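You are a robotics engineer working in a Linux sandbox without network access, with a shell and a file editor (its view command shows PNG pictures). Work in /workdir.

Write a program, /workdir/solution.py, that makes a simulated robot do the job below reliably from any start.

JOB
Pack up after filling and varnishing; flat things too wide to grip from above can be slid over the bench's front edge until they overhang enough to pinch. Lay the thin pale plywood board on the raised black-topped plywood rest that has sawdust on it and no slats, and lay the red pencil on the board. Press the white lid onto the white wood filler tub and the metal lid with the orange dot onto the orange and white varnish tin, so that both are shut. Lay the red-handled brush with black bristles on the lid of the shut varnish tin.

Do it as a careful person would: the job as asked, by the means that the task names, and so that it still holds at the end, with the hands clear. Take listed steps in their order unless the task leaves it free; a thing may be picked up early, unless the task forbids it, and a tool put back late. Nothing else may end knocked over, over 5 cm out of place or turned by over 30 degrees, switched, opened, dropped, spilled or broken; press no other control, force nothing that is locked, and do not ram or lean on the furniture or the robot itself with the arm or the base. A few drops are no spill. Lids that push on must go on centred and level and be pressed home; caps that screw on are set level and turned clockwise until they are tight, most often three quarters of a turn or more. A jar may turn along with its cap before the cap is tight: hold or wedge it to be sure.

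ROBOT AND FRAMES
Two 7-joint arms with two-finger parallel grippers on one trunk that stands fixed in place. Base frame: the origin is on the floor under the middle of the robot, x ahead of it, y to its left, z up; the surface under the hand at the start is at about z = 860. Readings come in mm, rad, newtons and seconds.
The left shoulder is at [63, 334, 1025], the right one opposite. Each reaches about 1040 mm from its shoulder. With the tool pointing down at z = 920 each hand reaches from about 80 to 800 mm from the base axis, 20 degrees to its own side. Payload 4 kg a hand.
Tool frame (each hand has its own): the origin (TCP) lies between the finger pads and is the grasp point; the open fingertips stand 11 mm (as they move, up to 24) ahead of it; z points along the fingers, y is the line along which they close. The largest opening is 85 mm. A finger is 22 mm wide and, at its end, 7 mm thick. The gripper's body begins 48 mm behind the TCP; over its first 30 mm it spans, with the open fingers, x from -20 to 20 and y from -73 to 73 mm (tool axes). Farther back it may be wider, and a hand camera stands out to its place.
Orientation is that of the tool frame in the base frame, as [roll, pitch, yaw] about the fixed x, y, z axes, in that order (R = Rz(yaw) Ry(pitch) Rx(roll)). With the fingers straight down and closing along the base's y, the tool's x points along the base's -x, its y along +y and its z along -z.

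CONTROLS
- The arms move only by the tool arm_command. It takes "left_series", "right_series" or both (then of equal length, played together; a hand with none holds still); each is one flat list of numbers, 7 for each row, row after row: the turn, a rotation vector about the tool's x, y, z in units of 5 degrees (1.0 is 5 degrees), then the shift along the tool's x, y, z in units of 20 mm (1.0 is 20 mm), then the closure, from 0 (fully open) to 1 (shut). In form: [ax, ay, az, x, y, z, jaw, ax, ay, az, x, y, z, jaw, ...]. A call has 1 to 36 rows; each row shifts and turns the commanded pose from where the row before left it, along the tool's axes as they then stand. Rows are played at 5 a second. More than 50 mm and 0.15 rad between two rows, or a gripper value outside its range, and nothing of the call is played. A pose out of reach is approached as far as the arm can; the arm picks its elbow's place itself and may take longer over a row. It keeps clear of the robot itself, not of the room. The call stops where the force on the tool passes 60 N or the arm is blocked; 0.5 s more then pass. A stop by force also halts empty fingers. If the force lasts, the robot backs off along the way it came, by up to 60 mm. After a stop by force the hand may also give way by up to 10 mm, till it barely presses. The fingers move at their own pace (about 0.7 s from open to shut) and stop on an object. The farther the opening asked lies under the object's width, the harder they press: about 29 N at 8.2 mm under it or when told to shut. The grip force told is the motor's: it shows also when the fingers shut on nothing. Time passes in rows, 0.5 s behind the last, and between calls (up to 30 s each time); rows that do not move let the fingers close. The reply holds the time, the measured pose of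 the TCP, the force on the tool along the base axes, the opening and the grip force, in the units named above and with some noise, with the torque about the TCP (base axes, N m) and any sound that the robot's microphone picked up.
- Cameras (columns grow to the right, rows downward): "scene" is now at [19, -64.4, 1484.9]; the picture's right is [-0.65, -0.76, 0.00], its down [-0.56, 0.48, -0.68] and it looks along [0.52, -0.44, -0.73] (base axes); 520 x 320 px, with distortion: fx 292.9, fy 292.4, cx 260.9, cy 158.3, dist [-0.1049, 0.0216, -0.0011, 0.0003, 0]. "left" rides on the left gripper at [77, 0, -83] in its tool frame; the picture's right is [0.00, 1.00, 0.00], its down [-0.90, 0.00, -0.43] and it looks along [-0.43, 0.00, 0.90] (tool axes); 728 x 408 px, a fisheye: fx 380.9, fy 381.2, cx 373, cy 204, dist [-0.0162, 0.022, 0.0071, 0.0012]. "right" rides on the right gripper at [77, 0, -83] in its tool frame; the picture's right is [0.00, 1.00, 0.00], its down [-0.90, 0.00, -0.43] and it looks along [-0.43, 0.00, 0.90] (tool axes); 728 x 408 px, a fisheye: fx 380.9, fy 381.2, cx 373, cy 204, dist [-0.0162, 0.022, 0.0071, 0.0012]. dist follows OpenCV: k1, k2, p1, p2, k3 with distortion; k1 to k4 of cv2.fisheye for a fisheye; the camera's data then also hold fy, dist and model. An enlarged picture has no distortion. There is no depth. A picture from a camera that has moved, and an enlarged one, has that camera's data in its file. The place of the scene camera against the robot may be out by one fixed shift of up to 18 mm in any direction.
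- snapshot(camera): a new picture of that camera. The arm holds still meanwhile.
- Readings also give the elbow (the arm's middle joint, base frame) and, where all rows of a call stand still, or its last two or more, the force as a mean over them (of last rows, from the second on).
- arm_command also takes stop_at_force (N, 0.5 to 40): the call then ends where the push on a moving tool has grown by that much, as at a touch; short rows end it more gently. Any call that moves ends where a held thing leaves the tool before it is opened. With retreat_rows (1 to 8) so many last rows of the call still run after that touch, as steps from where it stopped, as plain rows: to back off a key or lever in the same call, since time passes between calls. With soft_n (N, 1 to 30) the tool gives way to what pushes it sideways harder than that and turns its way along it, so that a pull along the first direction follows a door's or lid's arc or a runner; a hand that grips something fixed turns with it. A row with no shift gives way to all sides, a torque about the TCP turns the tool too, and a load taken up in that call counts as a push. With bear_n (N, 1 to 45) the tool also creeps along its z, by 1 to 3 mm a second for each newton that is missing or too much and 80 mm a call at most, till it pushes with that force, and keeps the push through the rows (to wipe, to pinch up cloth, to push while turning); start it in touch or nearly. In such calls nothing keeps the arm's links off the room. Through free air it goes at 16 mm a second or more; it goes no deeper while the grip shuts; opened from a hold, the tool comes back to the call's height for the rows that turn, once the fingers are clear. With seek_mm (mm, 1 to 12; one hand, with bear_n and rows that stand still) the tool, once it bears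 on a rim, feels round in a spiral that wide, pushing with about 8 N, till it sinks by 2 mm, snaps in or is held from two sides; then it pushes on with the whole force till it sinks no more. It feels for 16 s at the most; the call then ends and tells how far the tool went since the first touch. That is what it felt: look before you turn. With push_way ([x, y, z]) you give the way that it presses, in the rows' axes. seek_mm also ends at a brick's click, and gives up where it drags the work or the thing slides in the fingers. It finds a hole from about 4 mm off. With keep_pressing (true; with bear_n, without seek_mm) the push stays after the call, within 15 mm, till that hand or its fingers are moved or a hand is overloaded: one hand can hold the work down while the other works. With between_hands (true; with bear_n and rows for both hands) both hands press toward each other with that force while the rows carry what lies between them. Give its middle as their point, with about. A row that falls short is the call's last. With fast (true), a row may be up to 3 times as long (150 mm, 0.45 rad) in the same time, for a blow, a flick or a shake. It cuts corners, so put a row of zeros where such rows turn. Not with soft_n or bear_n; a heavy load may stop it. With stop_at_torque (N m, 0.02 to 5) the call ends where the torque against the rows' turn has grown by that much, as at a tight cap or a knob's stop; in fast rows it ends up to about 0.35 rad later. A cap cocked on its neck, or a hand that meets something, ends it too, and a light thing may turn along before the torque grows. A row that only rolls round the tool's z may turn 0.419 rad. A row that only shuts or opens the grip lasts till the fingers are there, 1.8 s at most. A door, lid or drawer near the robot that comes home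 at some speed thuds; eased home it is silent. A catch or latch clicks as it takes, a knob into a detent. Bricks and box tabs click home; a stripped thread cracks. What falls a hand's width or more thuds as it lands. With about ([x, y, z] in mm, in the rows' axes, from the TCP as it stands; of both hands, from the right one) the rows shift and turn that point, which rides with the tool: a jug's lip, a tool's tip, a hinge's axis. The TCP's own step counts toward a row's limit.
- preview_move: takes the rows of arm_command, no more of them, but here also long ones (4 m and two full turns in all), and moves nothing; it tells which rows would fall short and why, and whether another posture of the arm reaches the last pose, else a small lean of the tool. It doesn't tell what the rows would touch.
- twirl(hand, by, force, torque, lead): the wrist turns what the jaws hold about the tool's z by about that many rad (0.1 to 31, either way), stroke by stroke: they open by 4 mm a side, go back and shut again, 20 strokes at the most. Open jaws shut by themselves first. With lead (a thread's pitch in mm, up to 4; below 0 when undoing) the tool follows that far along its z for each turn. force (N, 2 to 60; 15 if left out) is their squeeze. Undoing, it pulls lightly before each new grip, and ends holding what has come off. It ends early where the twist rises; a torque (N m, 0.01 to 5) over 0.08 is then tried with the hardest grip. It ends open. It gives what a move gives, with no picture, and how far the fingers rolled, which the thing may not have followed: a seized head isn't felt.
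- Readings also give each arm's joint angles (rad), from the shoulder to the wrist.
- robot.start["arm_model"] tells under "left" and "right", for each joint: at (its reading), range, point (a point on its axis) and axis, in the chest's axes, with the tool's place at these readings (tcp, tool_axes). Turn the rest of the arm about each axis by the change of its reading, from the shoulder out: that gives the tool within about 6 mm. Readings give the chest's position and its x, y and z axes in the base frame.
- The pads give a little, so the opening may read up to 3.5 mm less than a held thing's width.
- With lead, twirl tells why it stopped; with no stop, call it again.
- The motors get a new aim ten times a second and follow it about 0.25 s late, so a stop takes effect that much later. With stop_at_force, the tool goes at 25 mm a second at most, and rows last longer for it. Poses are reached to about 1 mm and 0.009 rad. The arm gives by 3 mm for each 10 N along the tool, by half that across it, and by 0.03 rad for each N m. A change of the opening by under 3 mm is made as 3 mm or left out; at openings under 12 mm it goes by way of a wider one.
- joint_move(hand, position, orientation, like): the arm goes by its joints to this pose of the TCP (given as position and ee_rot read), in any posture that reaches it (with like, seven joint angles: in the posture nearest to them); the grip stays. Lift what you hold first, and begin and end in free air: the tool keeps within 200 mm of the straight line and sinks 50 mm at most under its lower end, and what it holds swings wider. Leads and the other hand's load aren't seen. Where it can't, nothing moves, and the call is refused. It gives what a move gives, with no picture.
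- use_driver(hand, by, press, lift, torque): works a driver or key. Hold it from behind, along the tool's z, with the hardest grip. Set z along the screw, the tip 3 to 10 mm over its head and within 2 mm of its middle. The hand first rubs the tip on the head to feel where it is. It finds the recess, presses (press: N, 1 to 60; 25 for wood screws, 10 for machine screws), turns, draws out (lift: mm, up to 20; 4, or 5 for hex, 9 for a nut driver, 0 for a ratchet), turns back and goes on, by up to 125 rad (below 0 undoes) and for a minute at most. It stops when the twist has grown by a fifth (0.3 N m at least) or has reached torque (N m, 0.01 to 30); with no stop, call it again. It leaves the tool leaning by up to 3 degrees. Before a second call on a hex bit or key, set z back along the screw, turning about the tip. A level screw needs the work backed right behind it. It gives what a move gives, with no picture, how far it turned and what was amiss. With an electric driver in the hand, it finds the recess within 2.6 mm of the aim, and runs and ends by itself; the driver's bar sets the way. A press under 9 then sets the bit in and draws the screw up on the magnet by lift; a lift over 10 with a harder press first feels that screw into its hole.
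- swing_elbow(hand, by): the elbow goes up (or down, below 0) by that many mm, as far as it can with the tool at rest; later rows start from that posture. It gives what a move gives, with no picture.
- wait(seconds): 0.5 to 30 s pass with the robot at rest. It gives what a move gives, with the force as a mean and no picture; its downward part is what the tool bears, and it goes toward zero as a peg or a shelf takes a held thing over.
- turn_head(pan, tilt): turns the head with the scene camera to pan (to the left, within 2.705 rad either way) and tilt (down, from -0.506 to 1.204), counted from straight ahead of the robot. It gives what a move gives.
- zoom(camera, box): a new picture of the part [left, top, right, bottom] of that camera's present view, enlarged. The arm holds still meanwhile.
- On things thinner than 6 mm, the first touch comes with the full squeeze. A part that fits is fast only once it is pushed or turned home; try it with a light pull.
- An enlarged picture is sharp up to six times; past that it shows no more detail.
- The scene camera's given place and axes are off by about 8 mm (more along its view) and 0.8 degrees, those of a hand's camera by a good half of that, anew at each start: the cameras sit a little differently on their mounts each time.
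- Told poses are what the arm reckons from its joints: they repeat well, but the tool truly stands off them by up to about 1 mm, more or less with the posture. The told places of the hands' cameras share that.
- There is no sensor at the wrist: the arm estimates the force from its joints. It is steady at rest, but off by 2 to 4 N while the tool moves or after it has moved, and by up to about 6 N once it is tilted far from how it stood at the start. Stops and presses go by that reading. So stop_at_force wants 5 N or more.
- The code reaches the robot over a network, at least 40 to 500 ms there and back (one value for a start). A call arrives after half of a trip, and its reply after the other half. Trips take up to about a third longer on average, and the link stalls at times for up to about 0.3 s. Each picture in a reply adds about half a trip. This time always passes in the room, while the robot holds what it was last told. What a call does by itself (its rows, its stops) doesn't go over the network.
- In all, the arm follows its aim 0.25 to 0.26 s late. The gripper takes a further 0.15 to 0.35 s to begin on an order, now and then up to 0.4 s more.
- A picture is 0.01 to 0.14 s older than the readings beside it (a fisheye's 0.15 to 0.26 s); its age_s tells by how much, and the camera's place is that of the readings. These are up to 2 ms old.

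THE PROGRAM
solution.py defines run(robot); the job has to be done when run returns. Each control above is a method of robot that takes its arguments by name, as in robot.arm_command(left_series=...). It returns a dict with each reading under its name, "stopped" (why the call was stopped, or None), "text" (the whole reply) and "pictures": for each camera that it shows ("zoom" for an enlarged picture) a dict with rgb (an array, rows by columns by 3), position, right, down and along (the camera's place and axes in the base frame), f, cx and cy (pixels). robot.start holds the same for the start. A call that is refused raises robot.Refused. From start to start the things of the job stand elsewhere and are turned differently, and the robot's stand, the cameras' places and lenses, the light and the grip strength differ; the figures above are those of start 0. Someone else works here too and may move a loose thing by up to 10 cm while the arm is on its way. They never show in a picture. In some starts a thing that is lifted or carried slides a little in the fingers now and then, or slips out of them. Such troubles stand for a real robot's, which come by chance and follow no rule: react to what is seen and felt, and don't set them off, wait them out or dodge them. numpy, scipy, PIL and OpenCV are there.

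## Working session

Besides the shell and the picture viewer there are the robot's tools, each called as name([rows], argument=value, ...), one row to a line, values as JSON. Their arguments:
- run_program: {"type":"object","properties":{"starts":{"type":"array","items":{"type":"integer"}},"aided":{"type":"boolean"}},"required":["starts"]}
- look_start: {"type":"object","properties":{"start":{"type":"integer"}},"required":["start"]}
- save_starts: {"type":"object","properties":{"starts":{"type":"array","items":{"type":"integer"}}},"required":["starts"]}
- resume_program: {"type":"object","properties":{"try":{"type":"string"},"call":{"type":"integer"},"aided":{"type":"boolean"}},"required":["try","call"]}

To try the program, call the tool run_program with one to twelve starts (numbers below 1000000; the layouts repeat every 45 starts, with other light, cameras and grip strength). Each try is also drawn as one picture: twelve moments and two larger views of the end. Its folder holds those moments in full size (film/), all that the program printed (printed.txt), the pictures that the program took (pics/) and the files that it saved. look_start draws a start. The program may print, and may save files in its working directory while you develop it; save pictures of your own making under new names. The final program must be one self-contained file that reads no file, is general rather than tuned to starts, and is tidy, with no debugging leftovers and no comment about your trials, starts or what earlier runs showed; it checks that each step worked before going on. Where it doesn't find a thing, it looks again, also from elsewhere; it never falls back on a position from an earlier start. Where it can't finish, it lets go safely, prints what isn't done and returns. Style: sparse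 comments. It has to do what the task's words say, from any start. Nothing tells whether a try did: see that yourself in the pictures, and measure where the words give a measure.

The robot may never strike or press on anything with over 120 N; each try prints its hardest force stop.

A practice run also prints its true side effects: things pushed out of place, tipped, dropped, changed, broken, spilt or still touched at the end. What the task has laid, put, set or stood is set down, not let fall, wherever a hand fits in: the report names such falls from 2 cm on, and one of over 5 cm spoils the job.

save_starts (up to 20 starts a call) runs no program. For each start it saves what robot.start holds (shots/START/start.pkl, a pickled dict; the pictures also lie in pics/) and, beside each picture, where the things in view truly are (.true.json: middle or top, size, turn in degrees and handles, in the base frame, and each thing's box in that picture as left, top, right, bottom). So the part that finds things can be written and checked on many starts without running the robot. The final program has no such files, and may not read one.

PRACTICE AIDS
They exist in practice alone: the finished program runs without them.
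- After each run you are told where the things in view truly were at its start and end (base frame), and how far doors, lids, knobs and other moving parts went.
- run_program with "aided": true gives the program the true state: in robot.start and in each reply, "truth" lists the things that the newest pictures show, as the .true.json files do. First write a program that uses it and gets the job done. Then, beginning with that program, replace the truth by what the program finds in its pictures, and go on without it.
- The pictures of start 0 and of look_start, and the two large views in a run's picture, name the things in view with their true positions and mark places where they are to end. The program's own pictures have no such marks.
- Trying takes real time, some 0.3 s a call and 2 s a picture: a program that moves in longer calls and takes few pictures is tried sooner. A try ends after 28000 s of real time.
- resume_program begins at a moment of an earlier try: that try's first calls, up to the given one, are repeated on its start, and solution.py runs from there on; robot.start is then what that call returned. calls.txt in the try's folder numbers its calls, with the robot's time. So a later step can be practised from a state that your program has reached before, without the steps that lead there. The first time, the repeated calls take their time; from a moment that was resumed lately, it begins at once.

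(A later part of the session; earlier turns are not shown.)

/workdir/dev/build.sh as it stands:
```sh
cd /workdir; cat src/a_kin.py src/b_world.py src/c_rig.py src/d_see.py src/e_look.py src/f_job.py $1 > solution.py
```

run_program(starts=[247,246,230,172,138,251], aided=true)

```text
start 247: the program ran to its end; ended at 388 s after 244 calls; force stops 0; side effects: none; picture: runs/036_start247/film.png
truly, at the start (base frame, mm): plywood shim middle [504.0, 162.0, 864.0], turned -90.0 degrees; left plywood rest top [410.0, 430.0, 970.0], turned -90.0 degrees; wood filler tub middle [642.0, -29.0, 917.0], turned 133.0 degrees; wood varnish tin middle [696.0, -324.0, 918.0], turned -15.0 degrees; glue brush middle [557.0, -336.0, 867.0], turned 87.0 degrees; lid middle [360.0, -170.0, 862.0], turned -90.0 degrees; pencil middle [465.0, -157.0, 864.0], turned -125.0 degrees; spare clamp pad middle [525.0, 288.0, 974.0], turned -65.0 degrees; filler tub lid middle [360.0, 0.0, 865.0], turned -90.0 degrees; rough cut pine slat middle [435.0, -554.0, 1020.0], turned -90.0 degrees; rough cut pine slat middle [393.0, -558.0, 1020.0], turned -90.0 degrees; sanded pine slat middle [364.0, -552.0, 1000.0], turned -90.0 degrees; rough cut pine slat middle [476.0, -554.0, 1020.0], turned -90.0 degrees; sanded pine slat middle [405.0, -561.0, 1000.0], turned -90.0 degrees; sanded pine slat middle [417.0, -552.0, 980.0], turned -90.0 degrees; sanded pine slat middle [376.0, -555.0, 980.0], turned -90.0 degrees
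truly, at the end (base frame, mm): plywood shim middle [504.0, 162.0, 864.0], turned -90.0 degrees; left plywood rest top [410.0, 430.0, 970.0], turned -90.0 degrees; wood filler tub middle [642.0, -29.0, 917.0], turned 133.0 degrees; wood varnish tin middle [696.0, -324.0, 918.0], turned -15.0 degrees; glue brush middle [696.0, -329.0, 988.0], turned 134.0 degrees; lid middle [696.0, -324.0, 979.0], turned -89.0 degrees; pencil middle [465.0, -157.0, 864.0], turned -125.0 degrees; sanded pine slat middle [334.0, -552.0, 980.0], turned -90.0 degrees; sanded pine slat middle [364.0, -552.0, 1000.0], turned -90.0 degrees; rough cut pine slat middle [393.0, -558.0, 1020.0], turned -90.0 degrees; sanded pine slat middle [376.0, -555.0, 980.0], turned -90.0 degrees; sanded pine slat middle [405.0, -561.0, 1000.0], turned -90.0 degrees; rough cut pine slat middle [435.0, -554.0, 1020.0], turned -90.0 degrees; sanded pine slat middle [417.0, -552.0, 980.0], turned -90.0 degrees; sanded pine slat middle [447.0, -562.0, 1000.0], turned -90.0 degrees; rough cut pine slat middle [476.0, -554.0, 1020.0], turned -90.0 degrees
truly, parts that move: bar clamp jaw slides from -16 (shut) to 227 (open) mm: -0.6 at the start, -0.6 to -0.6 on the way, -0.6 at the end; blue spray bottle trigger turns from 0 (shut) to 22 (open) degrees: -0 at the start, -0 to -0 on the way, -0 at the end; bar clamp screw handle turns from -180 (shut) to 1440 (open) degrees: 0 at the start, 0 to 0 on the way, 0 at the end; toolbox handle turns from 0 (shut) to 90 (open) degrees: -0 at the start, -0 to -0 on the way, -0 at the end; toolbox latch turns from 0 (shut) to 100 (open) degrees: 0 at the start, 0 to 0 on the way, 0 at the end; toolbox lid turns from 0 (shut) to 105 (open) degrees: -0 at the start, -0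 to -0 on the way, -0 at the end; bar clamp jaw slides from -10 (shut) to 230 (open) mm: -0.6 at the start, -0.6 to -0.6 on the way, -0.6 at the end

start 246: the program ran to its end; ended at 419 s after 287 calls; force stops 0; side effects: none; picture: runs/036_start246/film.png
truly, at the start (base frame, mm): plywood shim middle [554.0, 62.0, 864.0], turned -90.0 degrees; left plywood rest top [460.0, 330.0, 970.0], turned -90.0 degrees; wood filler tub middle [698.0, -123.0, 917.0], turned 172.0 degrees; wood varnish tin middle [702.0, -258.0, 918.0], turned 141.0 degrees; glue brush middle [540.0, -300.0, 867.0], turned -90.0 degrees; lid middle [410.0, -270.0, 862.0], turned -90.0 degrees; pencil middle [474.0, -207.0, 864.0], turned 91.0 degrees; spare clamp pad middle [575.0, 187.0, 974.0], turned -65.0 degrees; rough cut pine slat middle [443.0, -658.0, 1020.0], turned -90.0 degrees; sanded pine slat middle [413.0, -652.0, 1000.0], turned -90.0 degrees; rough cut pine slat middle [484.0, -654.0, 1020.0], turned -90.0 degrees; sanded pine slat middle [455.0, -661.0, 1000.0], turned -90.0 degrees; rough cut pine slat middle [526.0, -654.0, 1020.0], turned -90.0 degrees; sanded pine slat middle [384.0, -652.0, 980.0], turned -90.0 degrees; sanded pine slat middle [467.0, -652.0, 980.0], turned -90.0 degrees; sanded pine slat middle [425.0, -656.0, 980.0], turned -90.0 degrees
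truly, at the end (base frame, mm): plywood shim middle [554.0, 62.0, 864.0], turned -90.0 degrees; left plywood rest top [460.0, 330.0, 970.0], turned -90.0 degrees; wood filler tub middle [698.0, -123.0, 917.0], turned 172.0 degrees; wood varnish tin middle [702.0, -258.0, 918.0], turned 141.0 degrees; glue brush middle [702.0, -256.0, 987.0], turned -121.0 degrees; lid middle [699.0, -260.0, 979.0], turned -72.0 degrees; pencil middle [474.0, -207.0, 864.0], turned 91.0 degrees; sanded pine slat middle [384.0, -652.0, 980.0], turned -90.0 degrees; sanded pine slat middle [413.0, -652.0, 1000.0], turned -90.0 degrees; rough cut pine slat middle [443.0, -658.0, 1020.0], turned -90.0 degrees; sanded pine slat middle [425.0, -656.0, 980.0], turned -90.0 degrees; sanded pine slat middle [455.0, -661.0, 1000.0], turned -90.0 degrees; rough cut pine slat middle [484.0, -654.0, 1020.0], turned -90.0 degrees; sanded pine slat middle [467.0, -652.0, 980.0], turned -90.0 degrees
truly, parts that move: white spray bottle trigger turns from 0 (shut) to 22 (open) degrees: -0 at the start, -0 to -0 on the way, -0 at the end; toolbox latch turns from 0 (shut) to 100 (open) degrees: 0 at the start, 0 to 0 on the way, 0 at the end; blue spray bottle trigger turns from 0 (shut) to 22 (open) degrees: -0 at the start, -0 to -0 on the way, -0 at the end; toolbox handle turns from 0 (shut) to 90 (open) degrees: -0 at the start, -0 to -0 on the way, -0 at the end; bar clamp screw handle turns from -180 (shut) to 1440 (open) degrees: 0 at the start, 0 to 0 on the way, 0 at the end; toolbox lid turns from 0 (shut) to 105 (open) degrees: -0 at the start, -0 to -0 on the way, -0 at the end; bar clamp jaw slides from -16 (shut) to 227 (open) mm: -0.6 at the start, -0.6 to -0.6 on the way, -0.6 at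 the end; bar clamp jaw slides from -10 (shut) to 230 (open) mm: -0.6 at the start, -0.6 to -0.6 on the way, -0.6 at the end

start 230: the program ran to its end; ended at 422 s after 244 calls; force stops 0; side effects: none; picture: runs/036_start230/film.png
truly, at the start (base frame, mm): plywood shim middle [383.0, 471.0, 864.0], turned -45.0 degrees; left plywood rest top [127.0, 594.0, 970.0], turned -45.0 degrees; wood filler tub middle [565.0, 425.0, 917.0], turned -178.0 degrees; wood varnish tin middle [713.0, 364.0, 918.0], turned -8.0 degrees; glue brush middle [689.0, 132.0, 867.0], turned 45.0 degrees; lid middle [516.0, 134.0, 862.0], turned -45.0 degrees; pencil middle [495.0, 339.0, 864.0], turned -45.0 degrees; spare clamp pad middle [309.0, 575.0, 974.0], turned -20.0 degrees; white pail middle [355.0, 677.0, 903.0], turned -45.0 degrees; grey shop rag middle [575.0, 624.0, 874.0], its own corners [[480.0, 615.0, 880.0], [560.0, 610.0, 861.0], [662.0, 589.0, 861.0], [605.0, 702.0, 872.0]], 40% lying open; bar clamp middle [361.0, 851.0, 1027.0], turned 80.0 degrees; bar clamp jaw middle [359.0, 841.0, 928.0], slid to -0.6 (shut -10.0, open 230.0); bar clamp middle [329.0, 854.0, 1029.0], turned 84.0 degrees; bar clamp jaw middle [328.0, 844.0, 934.0], slid to -0.6 (shut -16.0, open 227.0); bar clamp screw handle middle [367.0, 885.0, 977.0], turned to 0.0 degrees (shut -180.0, open 1440.0); bar clamp screw handle middle [333.0, 888.0, 983.0], turned to 0.0 degrees (shut -180.0, open 1440.0)
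truly, at the end (base frame, mm): plywood shim middle [383.0, 471.0, 864.0], turned -45.0 degrees; left plywood rest top [127.0, 594.0, 970.0], turned -45.0 degrees; wood filler tub middle [565.0, 425.0, 917.0], turned -178.0 degrees; wood varnish tin middle [714.0, 364.0, 918.0], turned -8.0 degrees; glue brush middle [711.0, 359.0, 987.0], turned 34.0 degrees; lid middle [712.0, 360.0, 979.0], turned -46.0 degrees; pencil middle [495.0, 339.0, 864.0], turned -45.0 degrees; toolbox handle middle [42.0, 972.0, 1072.0], turned to -0.0 degrees (shut 0.0, open 90.0); alcohol bottle cap middle [166.0, 838.0, 1014.0], turned -10.0 degrees
truly, parts that move: bar clamp jaw slides from -10 (shut) to 230 (open) mm: -0.6 at the start, -0.6 to -0.6 on the way, -0.6 at the end; bar clamp jaw slides from -16 (shut) to 227 (open) mm: -0.6 at the start, -0.6 to -0.6 on the way, -0.6 at the end; bar clamp screw handle turns from -180 (shut) to 1440 (open) degrees: 0 at the start, 0 to 0 on the way, 0 at the end; bar clamp screw handle turns from -180 (shut) to 1440 (open) degrees: 0 at the start, 0 to 0 on the way, 0 at the end; toolbox latch turns from 0 (shut) to 100 (open) degrees: 0 at the start, 0 to 0 on the way, 0 at the end; toolbox handle turns from 0 (shut) to 90 (open) degrees: -0 at the start, -0 to -0 on the way, -0 at the end; toolbox lid turns from 0 (shut) to 105 (open) degrees: -0 at the start, -0 to -0 on the way, -0 at the end; bar clamp screw handle turns from -180 (shut) to 1440 (open) degrees: 0 at the start, 0 to 0 on the way, 0 at the end

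start 172: the program ran to its end; ended at 443 s after 263 calls; force stops 0; side effects: none; picture: runs/036_start172/film.png
truly, at the start (base frame, mm): plywood shim middle [604.0, 62.0, 864.0], turned -90.0 degrees; left plywood rest top [510.0, 330.0, 970.0], turned -90.0 degrees; wood filler tub middle [774.0, -109.0, 917.0], turned 161.0 degrees; wood varnish tin middle [790.0, -248.0, 918.0], turned -156.0 degrees; glue brush middle [540.0, -349.0, 867.0], turned -3.0 degrees; lid middle [460.0, -270.0, 862.0], turned -90.0 degrees; pencil middle [384.0, -53.0, 864.0], turned 90.0 degrees; filler tub lid middle [460.0, -100.0, 865.0], turned -90.0 degrees; spare clamp pad middle [625.0, 187.0, 974.0], turned -65.0 degrees
truly, at the end (base frame, mm): plywood shim middle [604.0, 62.0, 864.0], turned -90.0 degrees; left plywood rest top [510.0, 330.0, 970.0], turned -90.0 degrees; wood filler tub middle [774.0, -109.0, 917.0], turned 161.0 degrees; wood varnish tin middle [790.0, -248.0, 918.0], turned -156.0 degrees; glue brush middle [784.0, -249.0, 987.0], turned -14.0 degrees; lid middle [788.0, -249.0, 979.0], turned -92.0 degrees; pencil middle [384.0, -53.0, 864.0], turned 90.0 degrees; sanded pine slat middle [434.0, -652.0, 980.0], turned -90.0 degrees; sanded pine slat middle [463.0, -652.0, 1000.0], turned -90.0 degrees; rough cut pine slat middle [493.0, -658.0, 1020.0], turned -90.0 degrees; sanded pine slat middle [475.0, -656.0, 980.0], turned -90.0 degrees
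truly, parts that move: toolbox latch turns from 0 (shut) to 100 (open) degrees: 0 at the start, 0 to 0 on the way, 0 at the end; toolbox handle turns from 0 (shut) to 90 (open) degrees: -0 at the start, -0 to -0 on the way, -0 at the end; blue spray bottle trigger turns from 0 (shut) to 22 (open) degrees: -0 at the start, -0 to -0 on the way, -0 at the end; toolbox lid turns from 0 (shut) to 105 (open) degrees: -0 at the start, -0 to -0 on the way, -0 at the end; bar clamp jaw slides from -16 (shut) to 227 (open) mm: -0.6 at the start, -0.6 to -0.6 on the way, -0.6 at the end; bar clamp jaw slides from -10 (shut) to 230 (open) mm: -0.6 at the start, -0.6 to -0.6 on the way, -0.6 at the end; white spray bottle trigger turns from 0 (shut) to 22 (open) degrees: -0 at the start, -0 to -0 on the way, -0 at the end; bar clamp screw handle turns from -180 (shut) to 1440 (open) degrees: 0 at the start, 0 to 0 on the way, 0 at the end

start 138: the program ran to its end; ended at 492 s after 287 calls; force stops 0; side effects: none; picture: runs/036_start138/film.png
truly, at the start (base frame, mm): plywood shim middle [554.0, 112.0, 864.0], turned -90.0 degrees; left plywood rest top [460.0, 380.0, 970.0], turned -90.0 degrees; wood filler tub middle [710.0, -87.0, 917.0], turned -52.0 degrees; wood varnish tin middle [768.0, -247.0, 918.0], turned -163.0 degrees; glue brush middle [544.0, -302.0, 867.0], turned 81.0 degrees; lid middle [410.0, -220.0, 862.0], turned -90.0 degrees; pencil middle [542.0, -90.0, 864.0], turned 147.0 degrees; spare clamp pad middle [575.0, 237.0, 974.0], turned -65.0 degrees; filler tub lid middle [410.0, -50.0, 865.0], turned -90.0 degrees
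truly, at the end (base frame, mm): plywood shim middle [554.0, 112.0, 864.0], turned -90.0 degrees; left plywood rest top [460.0, 380.0, 970.0], turned -90.0 degrees; wood filler tub middle [710.0, -87.0, 917.0], turned -52.0 degrees; wood varnish tin middle [768.0, -247.0, 918.0], turned -163.0 degrees; glue brush middle [767.0, -251.0, 987.0], turned 154.0 degrees; lid middle [765.0, -249.0, 979.0], turned -74.0 degrees; pencil middle [542.0, -90.0, 864.0], turned 147.0 degrees; sanded pine slat middle [384.0, -602.0, 980.0], turned -90.0 degrees; sanded pine slat middle [413.0, -602.0, 1000.0], turned -90.0 degrees; rough cut pine slat middle [443.0, -608.0, 1020.0], turned -90.0 degrees; sanded pine slat middle [425.0, -606.0, 980.0], turned -90.0 degrees; sanded pine slat middle [455.0, -611.0, 1000.0], turned -90.0 degrees; rough cut pine slat middle [484.0, -604.0, 1020.0], turned -90.0 degrees; sanded pine slat middle [467.0, -602.0, 980.0], turned -90.0 degrees
truly, parts that move: toolbox latch turns from 0 (shut) to 100 (open) degrees: 0 at the start, 0 to 0 on the way, 0 at the end; toolbox handle turns from 0 (shut) to 90 (open) degrees: -0 at the start, -0 to -0 on the way, -0 at the end; toolbox lid turns from 0 (shut) to 105 (open) degrees: -0 at the start, -0 to -0 on the way, -0 at the end; bar clamp jaw slides from -16 (shut) to 227 (open) mm: -0.6 at the start, -0.6 to -0.6 on the way, -0.6 at the end; bar clamp jaw slides from -10 (shut) to 230 (open) mm: -0.6 at the start, -0.6 to -0.6 on the way, -0.6 at the end; blue spray bottle trigger turns from 0 (shut) to 22 (open) degrees: -0 at the start, -0 to -0 on the way, -0 at the end; bar clamp screw handle turns from -180 (shut) to 1440 (open) degrees: 0 at the start, 0 to 0 on the way, 0 at the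 end; bar clamp screw handle turns from -180 (shut) to 1440 (open) degrees: 0 at the start, 0 to 0 on the way, 0 at the end

start 251: the program ran to its end; ended at 483 s after 284 calls; force stops 0; side effects: none; picture: runs/036_start251/film.png
truly, at the start (base frame, mm): plywood shim middle [604.0, 62.0, 864.0], turned -90.0 degrees; left plywood rest top [510.0, 330.0, 970.0], turned -90.0 degrees; wood filler tub middle [700.0, -119.0, 917.0], turned 122.0 degrees; wood varnish tin middle [798.0, -315.0, 918.0], turned -147.0 degrees; glue brush middle [611.0, -335.0, 867.0], turned 90.0 degrees; lid middle [460.0, -270.0, 862.0], turned -90.0 degrees; pencil middle [566.0, -115.0, 864.0], turned 81.0 degrees; filler tub lid middle [460.0, -100.0, 865.0], turned -90.0 degrees; spare clamp pad middle [625.0, 187.0, 974.0], turned -65.0 degrees; sanded pine slat middle [463.0, -652.0, 1000.0], turned -90.0 degrees; sanded pine slat middle [434.0, -652.0, 980.0], turned -90.0 degrees; rough cut pine slat middle [493.0, -658.0, 1020.0], turned -90.0 degrees; sanded pine slat middle [475.0, -656.0, 980.0], turned -90.0 degrees; rough cut pine slat middle [534.0, -654.0, 1020.0], turned -90.0 degrees; sanded pine slat middle [505.0, -661.0, 1000.0], turned -90.0 degrees; sanded pine slat middle [517.0, -652.0, 980.0], turned -90.0 degrees
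truly, at the end (base frame, mm): plywood shim middle [604.0, 62.0, 864.0], turned -90.0 degrees; left plywood rest top [510.0, 330.0, 970.0], turned -90.0 degrees; wood filler tub middle [700.0, -119.0, 917.0], turned 122.0 degrees; wood varnish tin middle [798.0, -315.0, 918.0], turned -147.0 degrees; glue brush middle [801.0, -316.0, 987.0], turned 180.0 degrees; lid middle [795.0, -316.0, 979.0], turned -80.0 degrees; pencil middle [566.0, -115.0, 864.0], turned 81.0 degrees; sanded pine slat middle [434.0, -652.0, 980.0], turned -90.0 degrees; sanded pine slat middle [463.0, -652.0, 1000.0], turned -90.0 degrees; rough cut pine slat middle [493.0, -658.0, 1020.0], turned -90.0 degrees; sanded pine slat middle [475.0, -656.0, 980.0], turned -90.0 degrees
truly, parts that move: toolbox latch turns from 0 (shut) to 100 (open) degrees: 0 at the start, 0 to 0 on the way, 0 at the end; toolbox handle turns from 0 (shut) to 90 (open) degrees: -0 at the start, -0 to -0 on the way, -0 at the end; toolbox lid turns from 0 (shut) to 105 (open) degrees: -0 at the start, -0 to -0 on the way, -0 at the end; bar clamp jaw slides from -16 (shut) to 227 (open) mm: -0.6 at the start, -0.6 to -0.6 on the way, -0.6 at the end; blue spray bottle trigger turns from 0 (shut) to 22 (open) degrees: -0 at the start, -0 to -0 on the way, -0 at the end; bar clamp screw handle turns from -180 (shut) to 1440 (open) degrees: 0 at the start, 0 to 0 on the way, 0 at the end; white spray bottle trigger turns from 0 (shut) to 22 (open) degrees: -0 at the start, -0 to -0 on the way, -0 at the end; bar clamp screw handle turns from -180 (shut) to 1440 (open) degrees: 0 at the start, 0 to 0 on the way, 0 at the end
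```

```bash
cd /workdir; sh dev/build.sh; for n in 247 246 230 172 138 251; do echo "== $n $(tail -2 runs/036_start$n/out.txt | tr '\n' ' ') centre x$(grep -c '> centre_lid' runs/036_start$n/out.txt)"; grep -h "^! \|stop=10.0\|HEARD" runs/036_start$n/out.txt | cut -c1-130; done; grep -A40 "> pick_and_lay <brush" runs/036_start247/out.txt | grep " a r \|TRUE brush" | cut -c1-100 | sed -n 4,14p
```

```text
== 247 REAL 971 CPU 44 MAXRSS 421  centre x1
    183 293s a r [ 639.5 -305.   997.3] F [-0.5  0.7 -1.9] w 52.9 stop=10.0    
    193 316s a r [ 676.9 -316.6  997.1] F [-5.6  2.4 27.9] w 19.9 bear=28.0  HEARD snap  
== 246 REAL 1062 CPU 54 MAXRSS 415  centre x1
    173 274s a l [ 642.2 -255.7  997.6] F [-1.8  0.3  2. ] w 53.2 stop=10.0  HEARD snap  
! lay_brush Moved the brush is no longer where it was seen
    239 364s a r [ 569.  -211.4 1096.9] F [0.8 1.3 0.1] w 0.0   the held thing left the tool; t HEARD thud  
! lay_brush Slipped it slipped out of the fingers
== 230 REAL 1024 CPU 56 MAXRSS 404  centre x1
    168 278s a l [675.  317.2 999.2] F [ 0.9  2.1 -2.8] w 52.8 stop=10.0    
    179 307s a l [ 701.8  346.3 1015.6] F [-0.1  1.9 -3.1] w 19.9   HEARD snap  
== 172 REAL 1002 CPU 45 MAXRSS 415  centre x1
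    177 312s a l [ 730.8 -241.9  997.5] F [-1.2  2.   0.1] w 53.2 stop=10.0  HEARD snap  
! lay_brush Moved the brush is no longer where it was seen
== 138 REAL 1202 CPU 40 MAXRSS 412  centre x1
    164 271s a r [ 707.9 -245.6  997.5] F [2.5 0.1 0.8] w 52.7 stop=10.0    
    176 303s a r [ 749.  -244.3 1015.1] F [ 3.2 -0.8  1.1] w 20.1   HEARD snap  
! lay_brush Trouble the brush has swung in the fingers
    208 362s a r [ 545.9 -284.6  904.5] F [0.8 1.3 0. ] w 40.9 stop=10.0    
! lay_brush Trouble the brush has swung in the fingers
    238 420s a r [ 545.8 -286.   904.5] F [ 1.6  1.  -1.1] w 40.9 stop=10.0    
== 251 REAL 1111 CPU 45 MAXRSS 410  centre x1
! shut Slipped it slipped out of the fingers
    220 380s a l [ 738.9 -303.8  997.1] F [ 1.7  2.2 -0.2] w 53.3 stop=10.0  HEARD snap  
    219 353s a r [ 557.1 -316.9  879.3] F [-0.1  1.4  2. ] w 68.3 stop=5.0  the force on the tool ch
    220 354s a r [ 556.8 -316.9  886.2] F [ 1.   0.2 -1.2] w 68.0     
    222 356s a r [ 556.9 -317.1  886. ] F [ 0.8  0.3 -1. ] w 44.0     
        TRUE brush 556 -336 867 86 1
    223 357s a r [ 557.6 -317.   895.7] F [-0.1  1.3 -2. ] w 44.0     
        TRUE brush 557 -336 876 86 1
    224 362s a r [ 683.3 -315.2 1091.5] F [-0.7  1.5 -0.8] w 44.0     
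        TRUE brush 698 -328 1072 136 1
        TRUE brush 697 -328 1072 136 1
    227 363s a r [ 683.2 -315.6 1091.5] F [ 0.4  1.1 -1.6] w 44.0     
        TRUE brush 697 -328 1072 136 0
```

```bash
cd /workdir; sh dev/build.sh; python -c "import solution"; cp solution.py dev/solution_037.py; md5sum solution.py; grep -n "LOG\|truth\|open(" solution.py
```

```text
6dbae02bbd40b1e22bac4398e855c411  solution.py
```

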